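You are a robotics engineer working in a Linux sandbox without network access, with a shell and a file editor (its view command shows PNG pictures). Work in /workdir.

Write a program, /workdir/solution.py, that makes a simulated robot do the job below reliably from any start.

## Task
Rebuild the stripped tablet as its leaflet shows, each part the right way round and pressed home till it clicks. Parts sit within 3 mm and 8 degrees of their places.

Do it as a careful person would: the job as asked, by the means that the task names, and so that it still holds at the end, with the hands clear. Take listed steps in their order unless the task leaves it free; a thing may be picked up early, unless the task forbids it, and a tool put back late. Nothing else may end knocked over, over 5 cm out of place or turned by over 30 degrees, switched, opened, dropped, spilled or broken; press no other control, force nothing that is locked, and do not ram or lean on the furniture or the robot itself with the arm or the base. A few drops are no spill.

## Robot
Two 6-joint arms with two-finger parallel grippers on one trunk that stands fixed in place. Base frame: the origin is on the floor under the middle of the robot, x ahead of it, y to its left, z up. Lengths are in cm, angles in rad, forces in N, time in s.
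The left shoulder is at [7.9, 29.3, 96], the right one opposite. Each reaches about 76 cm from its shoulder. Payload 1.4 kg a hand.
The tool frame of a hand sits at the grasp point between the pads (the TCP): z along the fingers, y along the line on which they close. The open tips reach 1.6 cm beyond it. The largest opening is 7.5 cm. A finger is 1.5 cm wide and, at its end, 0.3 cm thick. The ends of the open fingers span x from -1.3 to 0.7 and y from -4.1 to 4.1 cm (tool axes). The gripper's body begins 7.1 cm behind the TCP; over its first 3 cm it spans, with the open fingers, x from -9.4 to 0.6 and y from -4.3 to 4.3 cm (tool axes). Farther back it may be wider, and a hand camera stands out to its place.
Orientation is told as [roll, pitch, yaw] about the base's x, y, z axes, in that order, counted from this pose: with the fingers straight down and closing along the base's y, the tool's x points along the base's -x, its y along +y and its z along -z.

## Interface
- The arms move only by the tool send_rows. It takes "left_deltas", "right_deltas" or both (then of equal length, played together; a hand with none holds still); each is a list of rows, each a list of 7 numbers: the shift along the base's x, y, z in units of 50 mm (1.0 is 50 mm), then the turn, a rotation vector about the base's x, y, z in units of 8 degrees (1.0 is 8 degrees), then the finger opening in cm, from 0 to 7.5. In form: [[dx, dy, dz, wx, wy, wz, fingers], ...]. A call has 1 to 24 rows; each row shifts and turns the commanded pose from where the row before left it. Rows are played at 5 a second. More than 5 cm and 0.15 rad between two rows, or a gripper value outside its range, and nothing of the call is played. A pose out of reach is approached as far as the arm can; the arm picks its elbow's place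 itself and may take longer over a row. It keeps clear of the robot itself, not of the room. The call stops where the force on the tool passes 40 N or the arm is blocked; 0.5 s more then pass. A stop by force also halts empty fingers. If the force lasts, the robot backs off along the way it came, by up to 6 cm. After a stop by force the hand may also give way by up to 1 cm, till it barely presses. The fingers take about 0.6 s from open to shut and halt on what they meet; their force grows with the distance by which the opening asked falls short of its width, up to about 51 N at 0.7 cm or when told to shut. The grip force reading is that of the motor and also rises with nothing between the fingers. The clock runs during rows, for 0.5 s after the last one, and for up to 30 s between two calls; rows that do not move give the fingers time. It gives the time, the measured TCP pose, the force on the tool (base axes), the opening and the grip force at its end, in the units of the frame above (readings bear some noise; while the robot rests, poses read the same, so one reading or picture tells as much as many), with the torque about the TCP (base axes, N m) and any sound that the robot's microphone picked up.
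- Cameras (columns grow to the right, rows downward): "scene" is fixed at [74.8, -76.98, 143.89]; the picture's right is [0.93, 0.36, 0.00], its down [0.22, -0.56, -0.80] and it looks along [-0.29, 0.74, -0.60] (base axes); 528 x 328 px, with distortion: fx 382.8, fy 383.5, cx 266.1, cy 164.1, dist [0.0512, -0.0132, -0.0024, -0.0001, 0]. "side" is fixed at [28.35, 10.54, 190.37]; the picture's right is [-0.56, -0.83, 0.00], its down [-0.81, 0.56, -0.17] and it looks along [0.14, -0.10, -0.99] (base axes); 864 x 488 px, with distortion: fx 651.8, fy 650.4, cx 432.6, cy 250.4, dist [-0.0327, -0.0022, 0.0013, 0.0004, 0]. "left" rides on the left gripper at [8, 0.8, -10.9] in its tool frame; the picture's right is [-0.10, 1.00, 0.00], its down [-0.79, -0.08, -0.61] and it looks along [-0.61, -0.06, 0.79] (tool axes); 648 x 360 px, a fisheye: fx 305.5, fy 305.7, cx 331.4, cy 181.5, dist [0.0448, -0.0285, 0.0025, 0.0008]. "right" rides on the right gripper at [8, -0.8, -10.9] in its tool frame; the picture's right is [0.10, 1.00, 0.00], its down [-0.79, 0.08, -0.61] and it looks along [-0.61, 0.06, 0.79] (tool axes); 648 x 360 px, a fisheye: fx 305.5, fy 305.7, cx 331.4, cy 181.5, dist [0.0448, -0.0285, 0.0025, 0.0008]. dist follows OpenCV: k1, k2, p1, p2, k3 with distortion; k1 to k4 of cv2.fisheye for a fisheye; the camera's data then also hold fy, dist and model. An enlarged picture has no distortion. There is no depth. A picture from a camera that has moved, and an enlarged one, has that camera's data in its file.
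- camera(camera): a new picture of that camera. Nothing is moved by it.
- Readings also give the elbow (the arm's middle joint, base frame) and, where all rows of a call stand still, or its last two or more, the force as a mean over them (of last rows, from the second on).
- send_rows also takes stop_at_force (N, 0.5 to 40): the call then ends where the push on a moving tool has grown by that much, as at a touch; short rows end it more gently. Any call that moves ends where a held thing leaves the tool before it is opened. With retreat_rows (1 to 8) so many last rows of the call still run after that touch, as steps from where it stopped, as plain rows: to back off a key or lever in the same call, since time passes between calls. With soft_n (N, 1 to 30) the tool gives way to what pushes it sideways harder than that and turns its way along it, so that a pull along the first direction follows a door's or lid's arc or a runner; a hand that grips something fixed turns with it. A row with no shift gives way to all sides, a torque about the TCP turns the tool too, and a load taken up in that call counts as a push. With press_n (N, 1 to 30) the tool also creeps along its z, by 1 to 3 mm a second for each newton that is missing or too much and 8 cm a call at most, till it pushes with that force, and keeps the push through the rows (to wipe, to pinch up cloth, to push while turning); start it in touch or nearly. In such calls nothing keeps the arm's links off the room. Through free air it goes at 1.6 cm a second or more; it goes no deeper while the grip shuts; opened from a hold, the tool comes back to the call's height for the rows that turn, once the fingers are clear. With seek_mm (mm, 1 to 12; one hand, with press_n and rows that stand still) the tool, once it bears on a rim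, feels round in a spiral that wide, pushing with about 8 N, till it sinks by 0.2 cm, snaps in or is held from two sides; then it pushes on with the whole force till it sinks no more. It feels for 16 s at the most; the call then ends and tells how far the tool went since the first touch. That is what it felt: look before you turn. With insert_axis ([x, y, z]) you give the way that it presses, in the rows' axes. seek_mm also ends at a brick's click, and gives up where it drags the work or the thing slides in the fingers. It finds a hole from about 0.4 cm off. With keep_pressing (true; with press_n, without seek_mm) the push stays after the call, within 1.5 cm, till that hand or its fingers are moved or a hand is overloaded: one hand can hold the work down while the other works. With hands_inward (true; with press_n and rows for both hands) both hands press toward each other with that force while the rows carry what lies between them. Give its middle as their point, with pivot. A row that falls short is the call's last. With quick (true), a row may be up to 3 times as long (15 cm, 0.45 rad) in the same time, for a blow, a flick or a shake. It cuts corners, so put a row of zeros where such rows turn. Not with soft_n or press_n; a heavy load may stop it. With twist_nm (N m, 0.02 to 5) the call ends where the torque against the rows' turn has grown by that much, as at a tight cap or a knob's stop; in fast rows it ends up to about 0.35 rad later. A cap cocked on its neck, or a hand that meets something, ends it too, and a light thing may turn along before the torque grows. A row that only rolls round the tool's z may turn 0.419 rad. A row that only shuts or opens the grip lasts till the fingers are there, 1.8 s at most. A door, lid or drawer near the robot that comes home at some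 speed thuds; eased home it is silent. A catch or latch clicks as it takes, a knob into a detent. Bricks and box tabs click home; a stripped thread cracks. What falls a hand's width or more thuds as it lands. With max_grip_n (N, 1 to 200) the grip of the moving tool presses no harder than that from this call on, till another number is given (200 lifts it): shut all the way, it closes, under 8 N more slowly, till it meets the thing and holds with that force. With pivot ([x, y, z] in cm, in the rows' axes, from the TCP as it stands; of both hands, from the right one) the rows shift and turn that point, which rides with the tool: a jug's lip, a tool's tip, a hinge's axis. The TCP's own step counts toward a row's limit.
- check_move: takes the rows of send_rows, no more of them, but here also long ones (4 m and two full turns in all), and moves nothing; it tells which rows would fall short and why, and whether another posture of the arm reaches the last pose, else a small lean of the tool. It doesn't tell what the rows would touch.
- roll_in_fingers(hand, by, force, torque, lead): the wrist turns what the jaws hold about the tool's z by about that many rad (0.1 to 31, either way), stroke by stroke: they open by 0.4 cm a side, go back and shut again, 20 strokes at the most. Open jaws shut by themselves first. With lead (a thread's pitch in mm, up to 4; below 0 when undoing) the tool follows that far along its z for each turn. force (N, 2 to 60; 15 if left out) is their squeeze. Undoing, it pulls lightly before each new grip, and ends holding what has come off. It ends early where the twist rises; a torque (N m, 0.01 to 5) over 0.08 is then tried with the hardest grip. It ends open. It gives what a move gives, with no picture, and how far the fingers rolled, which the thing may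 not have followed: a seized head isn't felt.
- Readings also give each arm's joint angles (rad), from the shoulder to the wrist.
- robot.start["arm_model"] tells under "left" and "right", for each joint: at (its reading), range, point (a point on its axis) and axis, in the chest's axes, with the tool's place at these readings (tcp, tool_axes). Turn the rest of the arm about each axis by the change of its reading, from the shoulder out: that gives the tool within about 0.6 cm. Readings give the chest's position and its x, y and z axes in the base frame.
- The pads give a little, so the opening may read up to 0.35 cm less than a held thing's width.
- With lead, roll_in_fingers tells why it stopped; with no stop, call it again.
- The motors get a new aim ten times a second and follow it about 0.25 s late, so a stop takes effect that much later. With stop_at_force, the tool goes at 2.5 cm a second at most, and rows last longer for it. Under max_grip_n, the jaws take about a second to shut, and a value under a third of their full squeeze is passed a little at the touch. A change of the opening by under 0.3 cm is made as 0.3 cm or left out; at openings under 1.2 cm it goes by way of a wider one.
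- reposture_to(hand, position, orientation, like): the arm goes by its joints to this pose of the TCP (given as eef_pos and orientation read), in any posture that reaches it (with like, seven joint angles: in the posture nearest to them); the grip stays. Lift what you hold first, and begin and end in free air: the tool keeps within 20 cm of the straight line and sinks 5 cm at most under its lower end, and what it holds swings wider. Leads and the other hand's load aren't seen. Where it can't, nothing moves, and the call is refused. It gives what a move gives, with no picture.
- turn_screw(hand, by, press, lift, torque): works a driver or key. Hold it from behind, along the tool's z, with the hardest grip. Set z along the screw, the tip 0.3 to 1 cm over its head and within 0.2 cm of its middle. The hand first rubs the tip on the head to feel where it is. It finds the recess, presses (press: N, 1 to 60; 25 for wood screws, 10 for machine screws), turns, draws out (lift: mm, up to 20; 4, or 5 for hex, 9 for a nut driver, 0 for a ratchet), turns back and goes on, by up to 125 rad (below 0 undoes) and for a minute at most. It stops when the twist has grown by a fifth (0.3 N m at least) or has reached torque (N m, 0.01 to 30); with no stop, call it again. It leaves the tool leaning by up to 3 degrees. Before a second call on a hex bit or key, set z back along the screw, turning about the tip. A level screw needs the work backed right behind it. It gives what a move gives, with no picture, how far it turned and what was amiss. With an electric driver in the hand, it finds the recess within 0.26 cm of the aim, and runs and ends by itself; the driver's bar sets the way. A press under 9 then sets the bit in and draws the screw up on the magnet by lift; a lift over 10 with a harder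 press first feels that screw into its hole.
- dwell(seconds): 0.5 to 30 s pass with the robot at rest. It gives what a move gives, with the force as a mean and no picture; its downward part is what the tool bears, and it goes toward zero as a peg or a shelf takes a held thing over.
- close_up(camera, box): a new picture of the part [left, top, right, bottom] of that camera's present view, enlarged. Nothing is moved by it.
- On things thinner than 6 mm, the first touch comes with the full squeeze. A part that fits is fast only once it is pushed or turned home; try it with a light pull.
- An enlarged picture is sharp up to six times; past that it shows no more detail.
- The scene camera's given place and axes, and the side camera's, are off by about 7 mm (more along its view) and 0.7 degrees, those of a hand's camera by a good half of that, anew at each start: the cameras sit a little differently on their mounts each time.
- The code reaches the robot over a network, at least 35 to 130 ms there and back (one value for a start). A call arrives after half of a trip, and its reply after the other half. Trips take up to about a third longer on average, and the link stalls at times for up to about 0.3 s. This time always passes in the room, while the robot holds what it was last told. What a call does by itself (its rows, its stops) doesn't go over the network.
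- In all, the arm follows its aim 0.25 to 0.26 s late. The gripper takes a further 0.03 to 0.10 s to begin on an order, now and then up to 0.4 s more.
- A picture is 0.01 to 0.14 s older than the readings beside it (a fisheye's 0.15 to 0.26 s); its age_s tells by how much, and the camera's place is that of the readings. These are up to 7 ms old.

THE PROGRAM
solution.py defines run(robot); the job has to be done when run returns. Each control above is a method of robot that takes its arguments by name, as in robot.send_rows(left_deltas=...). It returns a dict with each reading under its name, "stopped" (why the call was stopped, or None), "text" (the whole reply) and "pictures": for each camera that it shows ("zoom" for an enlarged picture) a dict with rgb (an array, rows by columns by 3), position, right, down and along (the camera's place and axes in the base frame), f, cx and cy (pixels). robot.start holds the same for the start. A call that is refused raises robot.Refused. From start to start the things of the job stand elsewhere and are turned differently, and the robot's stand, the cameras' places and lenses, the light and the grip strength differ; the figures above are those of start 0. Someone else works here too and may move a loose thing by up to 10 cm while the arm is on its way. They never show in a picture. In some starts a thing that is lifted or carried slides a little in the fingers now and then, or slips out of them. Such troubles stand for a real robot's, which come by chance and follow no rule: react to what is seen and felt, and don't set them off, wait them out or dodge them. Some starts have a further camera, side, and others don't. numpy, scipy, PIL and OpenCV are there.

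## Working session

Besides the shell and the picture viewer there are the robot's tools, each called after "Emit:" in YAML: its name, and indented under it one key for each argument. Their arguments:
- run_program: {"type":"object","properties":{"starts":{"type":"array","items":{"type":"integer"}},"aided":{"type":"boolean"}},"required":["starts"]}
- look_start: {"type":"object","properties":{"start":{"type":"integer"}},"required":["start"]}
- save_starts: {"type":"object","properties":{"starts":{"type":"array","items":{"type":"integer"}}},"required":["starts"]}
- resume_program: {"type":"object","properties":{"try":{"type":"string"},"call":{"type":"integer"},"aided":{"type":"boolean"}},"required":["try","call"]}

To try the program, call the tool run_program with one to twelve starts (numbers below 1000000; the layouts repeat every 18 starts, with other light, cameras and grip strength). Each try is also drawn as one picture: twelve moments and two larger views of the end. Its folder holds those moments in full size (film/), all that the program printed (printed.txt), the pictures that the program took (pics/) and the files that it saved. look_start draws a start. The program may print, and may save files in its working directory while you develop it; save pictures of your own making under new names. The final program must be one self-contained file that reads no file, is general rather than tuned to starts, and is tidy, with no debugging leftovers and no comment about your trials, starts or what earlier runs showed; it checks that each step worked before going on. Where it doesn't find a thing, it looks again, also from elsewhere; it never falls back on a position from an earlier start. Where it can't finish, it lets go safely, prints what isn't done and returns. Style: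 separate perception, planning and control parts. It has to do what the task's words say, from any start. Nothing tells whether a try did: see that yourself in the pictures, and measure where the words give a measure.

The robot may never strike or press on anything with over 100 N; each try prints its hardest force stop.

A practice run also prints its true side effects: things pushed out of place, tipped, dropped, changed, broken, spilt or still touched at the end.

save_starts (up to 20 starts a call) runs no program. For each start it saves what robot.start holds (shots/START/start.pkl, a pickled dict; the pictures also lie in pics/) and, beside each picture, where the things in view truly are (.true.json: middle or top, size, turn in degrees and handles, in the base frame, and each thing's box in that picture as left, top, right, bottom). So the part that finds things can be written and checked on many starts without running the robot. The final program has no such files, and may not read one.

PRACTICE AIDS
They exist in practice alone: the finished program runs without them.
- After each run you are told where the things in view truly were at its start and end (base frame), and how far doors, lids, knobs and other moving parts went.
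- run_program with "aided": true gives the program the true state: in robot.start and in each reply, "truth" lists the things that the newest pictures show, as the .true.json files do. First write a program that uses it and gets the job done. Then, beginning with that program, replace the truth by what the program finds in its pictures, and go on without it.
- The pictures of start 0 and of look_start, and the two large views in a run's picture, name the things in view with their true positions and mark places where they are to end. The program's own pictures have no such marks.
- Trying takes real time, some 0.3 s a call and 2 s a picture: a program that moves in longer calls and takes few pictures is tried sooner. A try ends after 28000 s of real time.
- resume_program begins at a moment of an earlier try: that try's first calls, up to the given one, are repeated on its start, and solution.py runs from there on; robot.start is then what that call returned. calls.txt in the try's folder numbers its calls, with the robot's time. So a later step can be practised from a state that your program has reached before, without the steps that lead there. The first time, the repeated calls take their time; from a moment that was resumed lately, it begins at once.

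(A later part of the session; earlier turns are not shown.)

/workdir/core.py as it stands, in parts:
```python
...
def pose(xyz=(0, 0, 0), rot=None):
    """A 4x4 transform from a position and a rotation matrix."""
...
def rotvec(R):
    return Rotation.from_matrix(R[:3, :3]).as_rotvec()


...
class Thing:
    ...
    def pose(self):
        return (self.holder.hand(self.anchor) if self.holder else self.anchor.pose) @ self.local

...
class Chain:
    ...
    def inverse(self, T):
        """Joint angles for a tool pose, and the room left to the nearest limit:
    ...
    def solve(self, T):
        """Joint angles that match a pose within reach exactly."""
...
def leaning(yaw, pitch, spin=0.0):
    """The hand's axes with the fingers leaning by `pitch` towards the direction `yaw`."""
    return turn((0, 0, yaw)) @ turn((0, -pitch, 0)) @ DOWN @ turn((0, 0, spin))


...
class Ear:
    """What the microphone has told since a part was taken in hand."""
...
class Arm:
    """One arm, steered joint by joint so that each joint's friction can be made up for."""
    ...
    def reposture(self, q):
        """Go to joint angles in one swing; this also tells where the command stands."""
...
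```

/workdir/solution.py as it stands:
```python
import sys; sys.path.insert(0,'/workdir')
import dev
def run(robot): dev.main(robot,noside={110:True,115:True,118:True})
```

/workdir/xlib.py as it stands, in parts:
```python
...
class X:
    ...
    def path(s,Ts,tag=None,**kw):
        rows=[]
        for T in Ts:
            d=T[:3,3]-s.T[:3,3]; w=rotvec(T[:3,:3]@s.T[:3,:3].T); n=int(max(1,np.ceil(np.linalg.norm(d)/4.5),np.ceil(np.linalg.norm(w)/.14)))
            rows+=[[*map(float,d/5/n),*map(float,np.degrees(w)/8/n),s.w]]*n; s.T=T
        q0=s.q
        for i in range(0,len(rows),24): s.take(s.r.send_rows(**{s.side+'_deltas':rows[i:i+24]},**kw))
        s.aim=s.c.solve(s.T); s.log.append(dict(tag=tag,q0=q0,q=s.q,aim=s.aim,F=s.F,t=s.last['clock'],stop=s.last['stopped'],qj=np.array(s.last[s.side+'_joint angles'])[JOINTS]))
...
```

View /workdir/runs/038_start109/film.png

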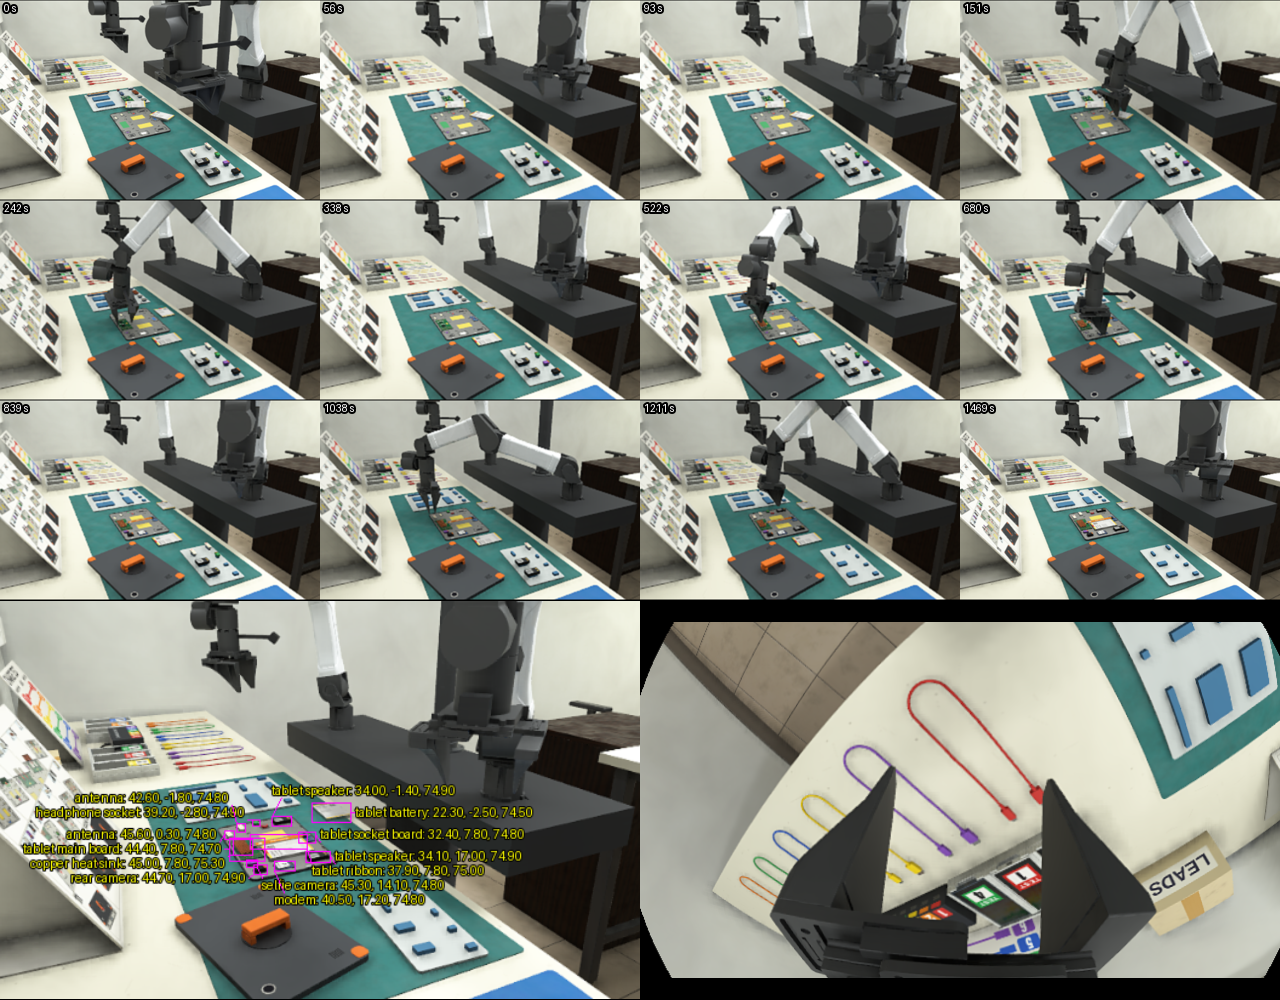

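```bash
cd /workdir; cat > exp_near.py <<'EOF'
import sys; sys.path.insert(0,'/workdir')
from core import *
import pickle,time
def run(robot):
    arms=[Arm(robot,s,Ear()) for s in('left','right')]
    rng=np.random.default_rng(1); out=[]; t0=time.time()
    for a in arms:
        sg=np.sign(a.chain.points[0,1]); a.reposture(a.chain.solve(pose((26,48*sg,96),leaning(sg*.7,0))))
    for a in arms:
        sg=np.sign(a.chain.points[0,1]); a.reposture(a.chain.solve(pose((38,20*sg,86),leaning(0,0))))
        C=a.command; n=0
        while n<450:
            y=sg*rng.uniform(-18,55); z=rng.uniform(76,80) if rng.random()<.7 else rng.uniform(80,95)
            R=leaning(rng.uniform(-np.pi,np.pi),np.radians(rng.uniform(-32,45)),rng.uniform(-1.6,1.6)*(rng.random()<.3))
            A=pose((36,y,z),R); ok=[a.chain.inverse(pose((x,y,z),R))[1]>.3 for x in(36,30,24)]
            if not all(ok): continue
            sp=rotvec(R@C[:3,:3].T)
            if np.linalg.norm(sp)>2.4: continue
            rows=[(np.r_[(A[:3,3]-C[:3,3])/5,np.degrees(sp)/8]).tolist()+[7.5]]+[[-.2,0,0,0,0,0,7.5]]*23
            try: r=robot.check_move(**{a.side+'_deltas':rows})
            except robot.Refused as e: r=dict(text='REFUSED '+str(e))
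            out.append((a.side,A,r['text'])); n+=1
            if n<3: print(r['text'][:900])
        a.reposture(a.chain.solve(pose((26,48*sg,96),leaning(sg*.7,0))))
    pickle.dump((out,[a.chain for a in arms]),open('near.pkl','wb')); print(time.time()-t0)
EOF
cp exp_near.py solution.py
```

```text
(no output)
```

Emit:
run_program:
  starts: [109]
  aided: true

```text
start 109: the program ran to its end; ended at 49 s after 906 calls; force stops 0; side effects: none; picture: runs/039_start109/film.png
truly, at the start (base frame, cm): tablet main board middle [35.1, -15.2, 75.6], turned -90.0 degrees; tablet socket board middle [35.1, -25.0, 75.7], turned -90.0 degrees; large shield can middle [28.6, -11.7, 75.5], turned -90.0 degrees; small shield can middle [28.6, -16.9, 75.5], turned -90.0 degrees; copper heat sink middle [28.6, -23.6, 75.5], turned -90.0 degrees; tablet ribbon middle [45.5, -29.6, 75.6], turned -90.0 degrees; rear camera middle [27.3, 49.4, 75.8], turned -94.0 degrees; selfie camera middle [27.0, 45.2, 75.7], turned -94.0 degrees; modem middle [28.6, -30.5, 75.6], turned -90.0 degrees; headphone socket middle [26.7, 40.8, 75.7], turned -94.0 degrees; vibration motor middle [35.1, -30.8, 75.6], turned -90.0 degrees; antenna middle [26.3, 35.7, 75.7], turned -94.0 degrees; antenna middle [32.1, 36.8, 75.7], turned -94.0 degrees; tablet speaker middle [32.9, 47.2, 75.8], turned -94.0 degrees; tablet speaker middle [32.5, 42.2, 75.8], turned -94.0 degrees; tablet battery middle [28.5, 7.6, 74.9], turned -143.0 degrees
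truly, at the end (base frame, cm): tablet main board middle [35.1, -15.2, 75.6], turned -90.0 degrees; tablet socket board middle [35.1, -25.0, 75.7], turned -90.0 degrees; large shield can middle [28.6, -11.7, 75.5], turned -90.0 degrees; small shield can middle [28.6, -16.9, 75.5], turned -90.0 degrees; copper heat sink middle [28.6, -23.6, 75.5], turned -90.0 degrees; tablet ribbon middle [45.5, -29.6, 75.6], turned -90.0 degrees; rear camera middle [27.3, 49.4, 75.8], turned -94.0 degrees; selfie camera middle [27.0, 45.2, 75.7], turned -94.0 degrees; modem middle [28.6, -30.5, 75.6], turned -90.0 degrees; headphone socket middle [26.7, 40.8, 75.7], turned -94.0 degrees; vibration motor middle [35.1, -30.8, 75.6], turned -90.0 degrees; antenna middle [26.3, 35.7, 75.7], turned -94.0 degrees; antenna middle [32.1, 36.8, 75.7], turned -94.0 degrees; tablet speaker middle [32.9, 47.2, 75.8], turned -94.0 degrees; tablet speaker middle [32.5, 42.2, 75.8], turned -94.0 degrees; tablet battery middle [28.5, 7.6, 74.9], turned -143.0 degrees
left hand would fall short: row 19, 20, 21, 22, 23, 24 (row 19: the arm would meet the robot's body; short by 1.2 cm and 0.0 rad; no clear posture reaches the last pose from here)
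left hand would fall short: row 21, 22, 23, 24 (row 21: the arm would meet the robot's body; short by 0.6 cm and 0.0 rad; no clear posture reaches the last pose from here; it does with the tool turned by [-0.227, 0.052, 0.122] rad about the base axes)
right hand would fall short: row 12, 13, 14, 15, 16, 17, 18, 19, 20, 21, 22, 23, 24 (row 12: the arm would meet the robot's body; short by 1.2 cm and 0.0 rad; no clear posture reaches the last pose from here)
right hand would fall short: row 20, 21, 22, 23, 24 (row 20: the arm would meet the robot's body; short by 0.6 cm and 0.0 rad; no clear posture reaches the last pose from here)
139.6599817276001
```

```bash
cd /workdir && ls && wc -l src/* && cat src/35_planner*
```

```text
__pycache__
a.out
alltrue.txt
am.py
an1.py
an10.py
an11.py
an2.py
an3.py
an4.py
an5.py
an6.py
an7.py
an8.py
an9.py
b.out
ba.py
build.py
cal1.py
cal2.py
common.py
core.py
dev.py
devlib.py
e1.py
e10.py
e11.py
e12.py
e13.py
e14.py
e15.py
e16.py
e17.py
e18.py
e19.py
e2.py
e20.py
e21.py
e22.py
e23.py
e24.py
e25.py
e26.py
e27.py
e28.py
e29.py
e3.py
e30.py
e31.py
e32.py
e33.py
e34.py
e35.py
e36.py
e37.py
e4.py
e5.py
e6.py
e7.py
e8.py
e9.py
ed.py
exp_near.py
exp_pick1.py
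final_028.py
fz.out
geo.py
hb.out
hb.pkl
hb.py
hb2.py
hb3.py
hb4.py
hk_95.py
hk_drop.py
hk_kick.py
hk_opts.py
layouts.pkl
lg.py
mont.py
pics
plt.py
runs
shots
show.py
sm.py
solution.py
src
src_020
src_022
src_026
src_027
src_029
src_031
src_034
src_036
start0
sx.py
t1.py
t10.py
t11.py
t12.py
t13.py
t14.py
t15.py
t16.py
t17.py
t18.py
t19.py
t2.py
t20.py
t21.py
t22.py
t23.py
t24.py
t25.py
t26.py
t27.py
t28.py
t3.py
t30.py
t31.py
t32.py
t33.py
t34.py
t35.py
t36.py
t37.py
t38.py
t39.py
t4.py
t40.py
t41.py
t42.py
t43.py
t44.py
t45.py
t46.pkl
t46.py
t47.py
t48.py
t49.py
t5.py
t50.py
t51.py
t52.py
t53.py
t54.py
t55.py
t56.py
t57.py
t58.py
t59.py
t6.py
t60.py
t61.py
t7.py
t8.py
t9.py
v
vt.py
xlib.py
   115 src/00_head.py
   284 src/10_catalogue.py
   509 src/20_vision.py
   318 src/25_scene.py
    87 src/30_kinematics.py
   342 src/35_planner.py
   237 src/40_arm.py
   470 src/50_skills.py
   432 src/60_job.py
  2794 total


def leaning(yaw, pitch, spin=0.0):
    """The hand's axes with the fingers leaning by `pitch` towards the direction `yaw`."""
    return turn((0, 0, yaw)) @ turn((0, -pitch, 0)) @ DOWN @ turn((0, 0, spin))


def self_clearance(tool):
    """How far the hand's camera and the wrist stay from the robot's shoulders and platform."""
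    x, y, z = apply(tool, CAMERA)
    return min(np.hypot(x - 6, abs(y) - 30) - 13, max(x - 20.5, z - 92), apply(tool, WRIST)[0] - 23)


Grip = namedtuple("Grip", "cost hand width")    # the hand's pose in the part's frame
Hold = namedtuple("Hold", "cost arm grip pose opening")     # a grip on a part at a pose
Poke = namedtuple("Poke", "cost arm hand tip")  # closed fingers; `tip` is their lowest point in the hand

CAMERA, WRIST = (8.0, 0, -10.9), (-4.4, 0, -16.6)       # in the tool's frame
FINGER_THICKNESS = 0.35
BULK = np.array([(x, side * y, z) for side in (-1, 1) for x, y, z in (
    (0.3, 4.3, -8.7), (-9.9, 4.3, -8.7), (-9.9, 1.4, -8.7), (2, 6.5, -12), (-6, 6.5, -12),
    (11.3, 2.5, -10.2), (11.3, 0.5, -10.2))])
BLADE = np.array([(x, 0, -depth) for depth in (0, 0.4, 1.0, 2.5)
                  for x in np.linspace(0, -FINGER_END - 1.02 * depth, 4)])


def fingertips(hand, opening):
    """Points along the ends of both fingers."""
    return apply(hand, np.vstack([BLADE[:4] + (0, side * (opening / 2 + 0.2), 0) for side in (-1, 1)]))


def grips(kind):
    """Every way of taking a part from above, the handiest first."""
    handling = HANDLING[kind]
    size = handling.size or MODELS[kind].size[:2]
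    found = []
    for quarter, degrees in itertools.product(range(4), (0, 10, 20, 28, 34, 38, -10, -20, -30)):
        length, width = size[quarter % 2], size[1 - quarter % 2]
        if width > OPEN - 1:
            continue
        pitch, yaw = np.radians(degrees), quarter * np.pi / 2
        back = np.interp(degrees, (-30, -20, 0, 10, 20, 35), (0.9, 0.85, 0.5, 0.4, 0.25, 0.08))
        height = handling.tips + FINGER_END * max(0, -np.sin(pitch))
        for offset in (length / 2 - 1) * np.array((0, -0.5, 0.5, -1, 1) if length > 3.4 else (0,)):
            cost = np.interp(degrees, (-30, -10, 0, 10, 20, 28, 38), (4.0, 1.0, 0.1, 0, 0.4, 1.5, 6.0))
            cost += 0.35 * abs(offset) + 0.5 * (width > length + 1) + 3 * (1 - quarter % 2 == handling.cramped)
            hand = pose(turn((0, 0, yaw)) @ (offset - back, 0, height), leaning(yaw, pitch))
            found.append(Grip(cost, hand, width))
    return sorted(found, key=lambda grip: grip.cost)


class Planner:
    """Chooses hands, grips and resting places by what they cost in reach and room."""

    HANDOVER = 4.0      # the cost of laying a part down on the way

    def __init__(self, scene, arms):
        self.scene, self.arms = scene, arms
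        self.berth = None       # where the shell is to lie while it is worked on
        self.snags = []         # arms and hand poses with which the present step has gone wrong

    def stretch(self, point, arms=None):
        """How far a point is from the nearer shoulder, as seen from above."""
        return min(np.linalg.norm(point[:2] - arm.chain.points[0, :2]) for arm in arms or self.arms)

    def choose_berth(self):
        """Have the shell drawn nearer if its far seats are at the end of the arms' reach."""
        excess = self.stretch(apply(self.scene.mat, (0, 6, 0))) - 52
        self.berth = self.scene.mat @ flat(0, -min(excess, 9.0) if excess > 2 else 0)

    def on_berth(self, model, T):
        """Whether a model at a pose lies in the shell's way to its berth."""
        corners = apply(inv(self.berth) @ T, model.corners)[:, :2]
        return ((corners.min(0) < (12.8, 8)) & (corners.max(0) > (-12.8, -9))).all()

    def stance(self, arm, hand, anchor, skip=(), care=1.2):
        """What it costs an arm to hold its hand at a pose; None if it can't.
        `care` weighs the sway of an arm that is nearly stretched."""
        if arm.chain.inverse(hand @ inv(HAND))[1] < -3:
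            return None
        tool = arm.belief.tool(hand, anchor, 1)
        q, room = arm.chain.inverse(tool)
        if room < 0.55 or arm.chain.inverse(lifted(tool, 5))[1] < 0.3 or self_clearance(tool) < 0:
            return None
        bulk = apply(hand, BULK)
        if (bulk[:, 2] - self.scene.ground(bulk, skip)).min() < 0.35:
            return None
        snags = sum(other is arm and apart(T, hand) < 2.5 and angle_between(T, hand) < 0.3 for other, T in self.snags)
        return (care * max(0, 2.5 - room) + 4 * max(0, 1.5 - room) + 2 * max(0, abs(q[4] - np.pi / 2) - 0.6)
                + 0.15 * abs(q[5]) + 1.5 * snags)

    def finger_room(self, thing, hand, width, floor):
        """How far each finger can stand off a part before it meets something that rises above its floor."""
        offsets = np.arange(0.06, 1.7, 0.12)
        points = np.array([BLADE + (0, side * (width / 2 + offset), 0) for offset in offsets for side in (-1, 1)])
        points = apply(hand, points.reshape(-1, 3))
        ground = self.scene.ground(points, [thing])
        depth = np.where(ground > floor + 0.03, ground - points[:, 2], 0).reshape(len(offsets), -1).max(1)
        return np.r_[offsets[depth > 0.1], 1.8][0] - 0.06 - FINGER_THICKNESS

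    def hold(self, arm, thing, grip, T, anchor, picking):
        """The hold of a grip on a thing at the pose T; None if the arm can't get there."""
        cost = self.stance(arm, T @ grip.hand, anchor, [thing], 1.2 if picking else 2.4)
        if cost is None:
            return None
        floor = T[2, 3] if tilt_of(T) < 0.6 else apply(T, thing.model.skin)[:, 2].min()
        room = self.finger_room(thing, T @ grip.hand, grip.width, floor + 0.1 * (picking and not thing.firm))
        gap = np.clip(room - 0.2, 0.3, 1.0) if picking else np.clip(room - 0.1, 0.25, 0.5)
        cost += 2 * max(0, (0.9 if picking else 0.6) - room) + 25 * max(0, (0.35 if picking else 0.2) - room)
        cost += 15 * picking * max(0, abs(T[2, :3] @ grip.hand[:3, 1]) - 0.25)      # one finger stands far below the other
        return Hold(cost, arm, grip, T, min(OPEN, grip.width + 2 * gap))

    def holds(self, thing, T, anchor, picking, arms=None):
        options = itertools.product(arms or self.arms, grips(thing.kind))
        return [h for h in (self.hold(arm, thing, grip, T, anchor, picking) for arm, grip in options) if h]

    def landing(self, thing, start, goal, anchor):
        """The best hold with which a grip ends at the goal. A part that is out of
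        level reach is put down on its near edge and let fall flat."""
        options = []
        for roll in (0, 0.05, 0.1, 0.15, 0.2, 0.25, 0.3, 0.36):
            drop = start.grip.width * np.sin(roll)
            for side in (-1, 1) if roll else (1,):
                across = unit(start.grip.hand[:3, 1] * (1, 1, 0)) * side
                edge = pose(-across * start.grip.width / 2)
                T = goal @ edge @ pose(rot=turn(np.cross(across, (0, 0, roll)))) @ inv(edge)
                end = self.hold(start.arm, thing, start.grip, T, anchor, False)
                if end:
                    options.append(end._replace(cost=end.cost + 6 * drop + 12 * roll))
            if options and (not roll or len(options) > 2) or thing.kind != "main board":
                break
        return min(options, key=lambda h: h.cost, default=None)

    def resting_places(self, thing, off_shell, margin=0.7, enough=10):
        """Level, free places to lay a thing down for a while, with their anchors: round the
        shell and, if those are not enough, all over the mat and on the broad pedestals."""
        shell, model, places = self.scene.bases["shell"], thing.model, []
        if thing.kind == "cover":
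            for name, yaw in itertools.product(TRAYS, np.radians(np.arange(0, 360, 30))):
                tray = self.scene.bases[name]
                T = tray.pose @ flat(0, 0, 0, yaw)
                places.append((levelled(T, self.scene.under(model, T, [thing]).max() - 0.7), tray.anchor))
            return places
        near = [(x, y) for x in range(-24, 25, 4) for y in (-12.5, 12.5)]
        near += [(x, y) for x in (-21, -17, 17, 21) for y in (-8, -4, 0, 4)]
        near += [] if off_shell else [(x, -1.2) for x in (-4, 0, 4)]
        anywhere = list(itertools.product(range(-39, 40, 3), range(-15, 22, 3)))
        pending = apart(shell.pose, self.berth) > 2.5 and not any(t.fixed for t in self.scene.things)
        for spots, on_mat in ((near, off_shell), (anywhere, True)):
            for (x, y), yaw in itertools.product(spots, np.radians(np.arange(0, 360, 45))):
                T = (self.berth if pending and off_shell else shell.pose) @ flat(x, y, 0, yaw)
                heights = self.scene.under(model, T, [thing], margin)
                if np.ptp(heights) > 0.05 or heights.min() < MAT_TOP - 0.05:
                    continue
                if not on_mat or heights.max() <= MAT_TOP and not (pending and self.on_berth(model, T)):
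                    places.append((levelled(T, heights.max()), self.scene.nearest_anchor(T)))
            if len(places) > enough:
                return places
        tray = self.scene.bases["large tray"]
        for (kind, x, y), yaw in itertools.product(TRAYS["large tray"], np.radians(np.arange(0, 360, 45))):
            T = tray.pose @ flat(x, y, PEDESTAL - 0.05, yaw)
            if kind in ("main board", "battery") and self.scene.under(model, T, [thing], margin).max() < T[2, 3] + 0.02:
                places.append((T, tray.anchor))
        return places

    def route(self, thing, goal, starts, aside=False):
        """The next leg of a thing's way to the goal as (one of the holds to start with, hold at
        its end, the end's anchor, whether that is the goal); None if no hand can take it."""
        shell = self.scene.bases["shell"].anchor
        starts = sorted((s._replace(cost=s.cost + s.grip.cost) for s in starts), key=lambda h: h.cost)
        best, bound = None, np.inf
        for start in () if aside else starts:
            end = self.landing(thing, start, goal, shell) if start.cost < bound else None
            if end and start.cost + end.cost < bound:
                best, bound = (start, end, shell, True), start.cost + end.cost
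        if not starts or bound < starts[0].cost + self.HANDOVER:
            return best
        lasts = [self.landing(thing, Hold(0, arm, grip, None, None), goal, shell)
                 for arm, grip in itertools.product(self.arms, grips(thing.kind))]
        lasts = sorted((h._replace(cost=h.cost + h.grip.cost) for h in lasts if h), key=lambda h: h.cost)
        for enough in (10, np.inf):
            for T, anchor in self.resting_places(thing, aside or thing.kind == "battery", enough=enough):
                if not thing.holder and apart(T, thing.pose) < 3 and abs(wrap(yaw_of(T) - yaw_of(thing.pose))) < 0.4:
                    continue
                onward = self.cheapest(thing, lasts, T, anchor, True, 20)
                rest = onward[0] if onward else 25 + 4 * abs(wrap(yaw_of(T) - yaw_of(goal))) + 0.2 * T[0, 3]
                rest += self.HANDOVER + 0.03 * apart(T, goal)
                first = self.cheapest(thing, starts, T, anchor, False, bound - rest)
                if first:
                    best, bound = (*first[1:], anchor, False), first[0] + rest
            if bound < starts[0].cost + 4 * self.HANDOVER:
                break
        return best

    def cheapest(self, thing, holds, T, anchor, picking, bound):
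        """Of holds sorted by cost, the one whose grip also does best at T, as (cost, it, its hold at T)."""
        best = None
        for hold in holds:
            if hold.cost >= bound:
                break
            other = self.hold(hold.arm, thing, hold.grip, T, anchor, picking)
            if other and hold.cost + other.cost < bound:
                bound = hold.cost + other.cost
                best = bound, hold, other
        return best

    def rescues(self, thing):
        """Every hold on a toppled part that closes along one of its level edges."""
        T, model, holds = thing.pose, thing.model, []
        if thing.kind == "motor":
            T = T @ flat(0, 0, 0, np.arctan2(T[2, 1], T[2, 0]))
        floor = apply(T, model.skin)[:, 2].min()
        for k, side, degrees, arm in itertools.product((0, 1), (-1, 1), (-26, -13, 0, 13, 26, 33, 38), self.arms):
            across, along = side * T[:3, k], T[:3, 1 - k]
            if abs(across[2]) > 0.55 or model.size[k] > OPEN - 1:
                continue
            down = unit(np.cross(across, np.cross(across, (0, 0, 1))))
            R = np.c_[np.cross(across, down), across, down] @ turn((0, -np.radians(degrees), 0))
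            tip = np.average(BLADE[:4], 0, np.exp(-BLADE[:4] @ R[2] / 0.1))
            for offset in (0, -1, 1)[:3 if model.size[1 - k] > 2.5 else 1]:
                spot = apply(T, model.middle) + along * offset * min(3.5, 0.8 * model.size[1 - k] / 2 - 0.4)
                spot[2] = max(spot[2] - 0.35, floor + 0.5 * abs(across[2]) * model.size[k])
                grip = Grip(4 * abs(across[2]) + (degrees / 45) ** 2, inv(thing.pose) @ pose(spot - R @ tip, R), model.size[k])
                holds.append(self.hold(arm, thing, grip, thing.pose, thing.anchor, True))
        return [hold._replace(cost=hold.cost + hold.grip.cost) for hold in holds if hold]

    def releases(self, thing, start, turning):
        """The leans at which a held part, if let go, falls the right way up or at least onto its
        side, or else stays as it lay, as (cost, lean, the hand's height over the ground)."""
        model, part = thing.model, inv(start.grip.hand)
        across = np.argmax(np.abs(start.grip.hand[:2, 1]))
        tipping = np.arctan2(model.size[2], model.size[1 - across])     # on its side, it stands a lean of this much
        for pitch in np.radians(np.arange(-84, 85, 4)):
            R = pose(rot=leaning(0, pitch))
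            lowest = apply(R @ part, model.skin)[:, 2].min()
            height = max(-lowest, 0.1 - apply(R, BLADE)[:, 2].min(), 1.2 - apply(R, BULK)[:, 2].min())
            tilt, fall = tilt_of(R @ part), height + lowest
            if not turning:
                yield 8 * abs(tilt - tilt_of(thing.pose)) + 8 * fall, pitch, height
            elif tilt < np.pi / 2 - tipping - 0.25:
                yield 1.5 * tilt + 2 * fall + 0.1 * height, pitch, height
            elif abs(tilt - np.pi / 2) < tipping - 0.1 and tilt_of(thing.pose) > 2.2:
                yield 7 + 8 * fall, pitch, height

    def righting(self, thing, turning):
        """How to turn a toppled part back, or without turning to lay it where that is easier, as (hold
        on it, the hand's pose to let it go at, anchor); None if there is no way."""
        plans = sorted(((start.cost + cost, start, pitch, height) for start in self.rescues(thing)
                        for cost, pitch, height in self.releases(thing, start, turning)), key=lambda plan: plan[0])
        places = [(T, anchor) for T, anchor in self.resting_places(thing, True, 2.0)]
        places = list({tuple(T[:2, 3].round()): (T, anchor) for T, anchor in places}.values())
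        best, bound = None, np.inf
        for cost, start, pitch, height in plans[:80]:
            for (T, anchor), yaw in itertools.product(places, np.radians(np.arange(0, 360, 30))):
                stretch = np.linalg.norm(T[:2, 3] - start.arm.chain.points[0, :2])
                total = cost + 0.03 * apart(T, thing.pose) + 0.15 * max(0, abs(stretch - 40) - 7)
                hands = [pose(T[:3, 3] + (0, 0, height), leaning(yaw, pitch))]
                hands += [] if turning else [pose(T[:3, 3] + (0, 0, 0.1), leaning(yaw, np.radians(38)))]
                for hand in hands:
                    stance = self.stance(start.arm, hand, anchor, [thing]) if total < bound - 0.3 else None
                    total += np.inf if stance is None else stance
                if total < bound:
                    best, bound = (start, hands[0], anchor), total
        return best

    def poke(self, thing, point, force, prefer=None, shift=(0, 0, 0)):
        """The best way to put closed fingers on a point of a thing, push down and then
        move by a shift; None if there is none."""
        options = []
        for arm, degrees, swing, spin in itertools.product(
                self.arms, (0, 10, 20, 28, 34, 40, 46, 52, 58, 62), (0, -0.4, 0.4), np.radians(np.arange(-90, 91, 30))):
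            outward = point - arm.chain.points[0]
            R = leaning(np.arctan2(outward[1], outward[0]) + swing, np.radians(degrees), spin)
            ends = np.array([(x, y, 0) for x in (0, -FINGER_END) for y in (-0.33, 0.33)])
            tip = np.average(ends, 0, np.exp(-ends @ R[2] / 0.05))
            hand = pose(point - R @ tip, R)
            cost = (degrees / 20) ** 2 + abs(swing) + 0.4 * abs(spin) + 0.04 * np.hypot(*outward[:2])
            options.append(Poke(cost + 1.5 * (arm is not prefer), arm, hand, tip))
        best = None
        for option in sorted(options, key=lambda o: o.cost):
            if best and option.cost >= best.cost:
                break
            cost = self.stance(option.arm, option.hand, thing.anchor)
            if cost is None or any(shift) and self.stance(option.arm, pose(shift) @ option.hand, thing.anchor) is None:
                continue
            chain = option.arm.chain
            q = chain.inverse(option.arm.belief.tool(option.hand, thing.anchor, 1))[0]
            aim = chain.forward(q - force * chain.lever(q, point)[2] / STIFFNESS)
            blade = apply(option.hand, np.vstack([BLADE + (0, y, 0) for y in (-0.5, 0.5)]))
            cost += option.cost + 10 * max(0, (self.scene.ground(blade, [thing]) - blade[:, 2]).max() + 0.05)
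            cost += max(0, -self_clearance(aim)) + 5 * max(0, -chain.inverse(aim)[1])
            if best is None or cost < best.cost:
                best = option._replace(cost=cost)
        return best

    def haul(self, thing, arms=None):
        """The slide over free ground after which a thing is easiest to take, as (cost, shift)."""
        model, options = thing.model, [(np.inf, None)]
        floor = self.scene.under(model, thing.pose, [thing]).max()
        for angle in np.radians(np.arange(0, 360, 20)):
            for distance in np.arange(1.5, 16, 1.5):
                shift = distance * np.array([np.cos(angle), np.sin(angle), 0])
                T = pose(shift) @ thing.pose
                heights = self.scene.under(model, T, [thing], 0.2 * min(distance - 1.5, 2))
                if heights.max() > floor + 0.05 or heights.min() < min(floor, MAT_TOP) - 0.05 and shift[0] > -1 or T[0, 3] < self.berth[0, 3] - 4:
                    break
                T = levelled(T, np.percentile(heights, 72))
                starts = self.holds(thing, T, thing.anchor, True, arms) if distance > 2 else []
                cost = min((h.cost + h.grip.cost for h in starts), default=0.5 * self.stretch(T[:3, 3], arms) - 10)
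                fall = max(0, apply(thing.pose, model.skin)[:, 2].min() - T[2, 3])
                options.append((cost + 0.25 * distance + (2 if model.radius > 4 else 15) * fall, shift))
        return min(options, key=lambda option: option[0])

    def post(self, eye):
        """A hand pose beside the shell from which it sees in under a cover that the other hand holds."""
        shell, side, options = self.scene.bases["shell"], np.sign(eye.chain.points[0, 1]), []
        for swing, degrees, distance in itertools.product((0.55, 0.3, 0, -0.3), (26, 18, 32), (36, 42)):
            R = leaning(yaw_of(shell.pose) + (swing if side > 0 else np.pi - swing), np.radians(degrees))
            hand = pose(apply(shell.pose, (-4 * side, 0, 0)) - R @ (eye.mount[:3, 3] + distance * SIGHT_LINE), R)
            cost = self.stance(eye, hand, shell.anchor)
            if cost is not None:
                options.append((cost - 2 * abs(swing) + abs(degrees - 26) / 8 + distance / 6, hand))
        if not options:
            raise Setback("nowhere to look from")
        return min(options, key=lambda option: option[0])[1]

    def vantage(self, point, anchor, distance, arms=None, normal=(0, 0, 0)):
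        """An arm and a hand pose from which a point shows in the middle of the close view,
        and a face with the given normal shows broadly."""
        best = None
        for arm, degrees, yaw, extra in itertools.product(
                arms or self.arms, (0, -12, 12, 24, 33), np.radians(np.arange(-120, 121, 20)), (0, 6, 12, 18, 26, 36)):
            R = leaning(yaw, np.radians(degrees))
            cost = (degrees / 14) ** 2 + extra / 5 - 14 * abs(R @ SIGHT_LINE @ normal)
            cost += 0.02 * np.linalg.norm(point[:2] - arm.chain.points[0, :2]) + 0.5 * arm.parked
            if best and cost >= best[0]:
                continue
            hand = pose(point - R @ (arm.mount[:3, 3] + (distance + extra) * SIGHT_LINE), R)
            stance = self.stance(arm, hand, anchor)
            if stance is not None and (best is None or cost + stance < best[0]):
                best = cost + stance, arm, hand
        return best and best[1:]
```

```bash
cd /workdir && cat exp_near.py && ls runs/039_start109 && cat ed.py
```

```text
import sys; sys.path.insert(0,'/workdir')
from core import *
import pickle,time
def run(robot):
    arms=[Arm(robot,s,Ear()) for s in('left','right')]
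    rng=np.random.default_rng(1); out=[]; t0=time.time()
    for a in arms:
        sg=np.sign(a.chain.points[0,1]); a.reposture(a.chain.solve(pose((26,48*sg,96),leaning(sg*.7,0))))
    for a in arms:
        sg=np.sign(a.chain.points[0,1]); a.reposture(a.chain.solve(pose((38,20*sg,86),leaning(0,0))))
        C=a.command; n=0
        while n<450:
            y=sg*rng.uniform(-18,55); z=rng.uniform(76,80) if rng.random()<.7 else rng.uniform(80,95)
            R=leaning(rng.uniform(-np.pi,np.pi),np.radians(rng.uniform(-32,45)),rng.uniform(-1.6,1.6)*(rng.random()<.3))
            A=pose((36,y,z),R); ok=[a.chain.inverse(pose((x,y,z),R))[1]>.3 for x in(36,30,24)]
            if not all(ok): continue
            sp=rotvec(R@C[:3,:3].T)
            if np.linalg.norm(sp)>2.4: continue
            rows=[(np.r_[(A[:3,3]-C[:3,3])/5,np.degrees(sp)/8]).tolist()+[7.5]]+[[-.2,0,0,0,0,0,7.5]]*23
            try: r=robot.check_move(**{a.side+'_deltas':rows})
            except robot.Refused as e: r=dict(text='REFUSED '+str(e))
            out.append((a.side,A,r['text'])); n+=1
            if n<3: print(r['text'][:900])
        a.reposture(a.chain.solve(pose((26,48*sg,96),leaning(sg*.7,0))))
    pickle.dump((out,[a.chain for a in arms]),open('near.pkl','wb')); print(time.time()-t0)
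calls.txt
film
film.png
near.pkl
pics
printed.txt
solution.py
def sub(name,old,new,count=1):
    import glob
    p=glob.glob('/workdir/src/%s*.py'%name)[0]; s=open(p).read()
    assert s.count(old)>=1,('MISSING',name,old[:70])
    assert count!=1 or s.count(old)==1,('AMBIGUOUS',name,old[:70])
    open(p,'w').write(s.replace(old,new))
def between(name,start,end,new):
    import glob
    p=glob.glob('/workdir/src/%s*.py'%name)[0]; s=open(p).read()
    i=s.index(start); j=s.index(end,i+1) if end else len(s)
    open(p,'w').write(s[:i]+new+s[j:])
```

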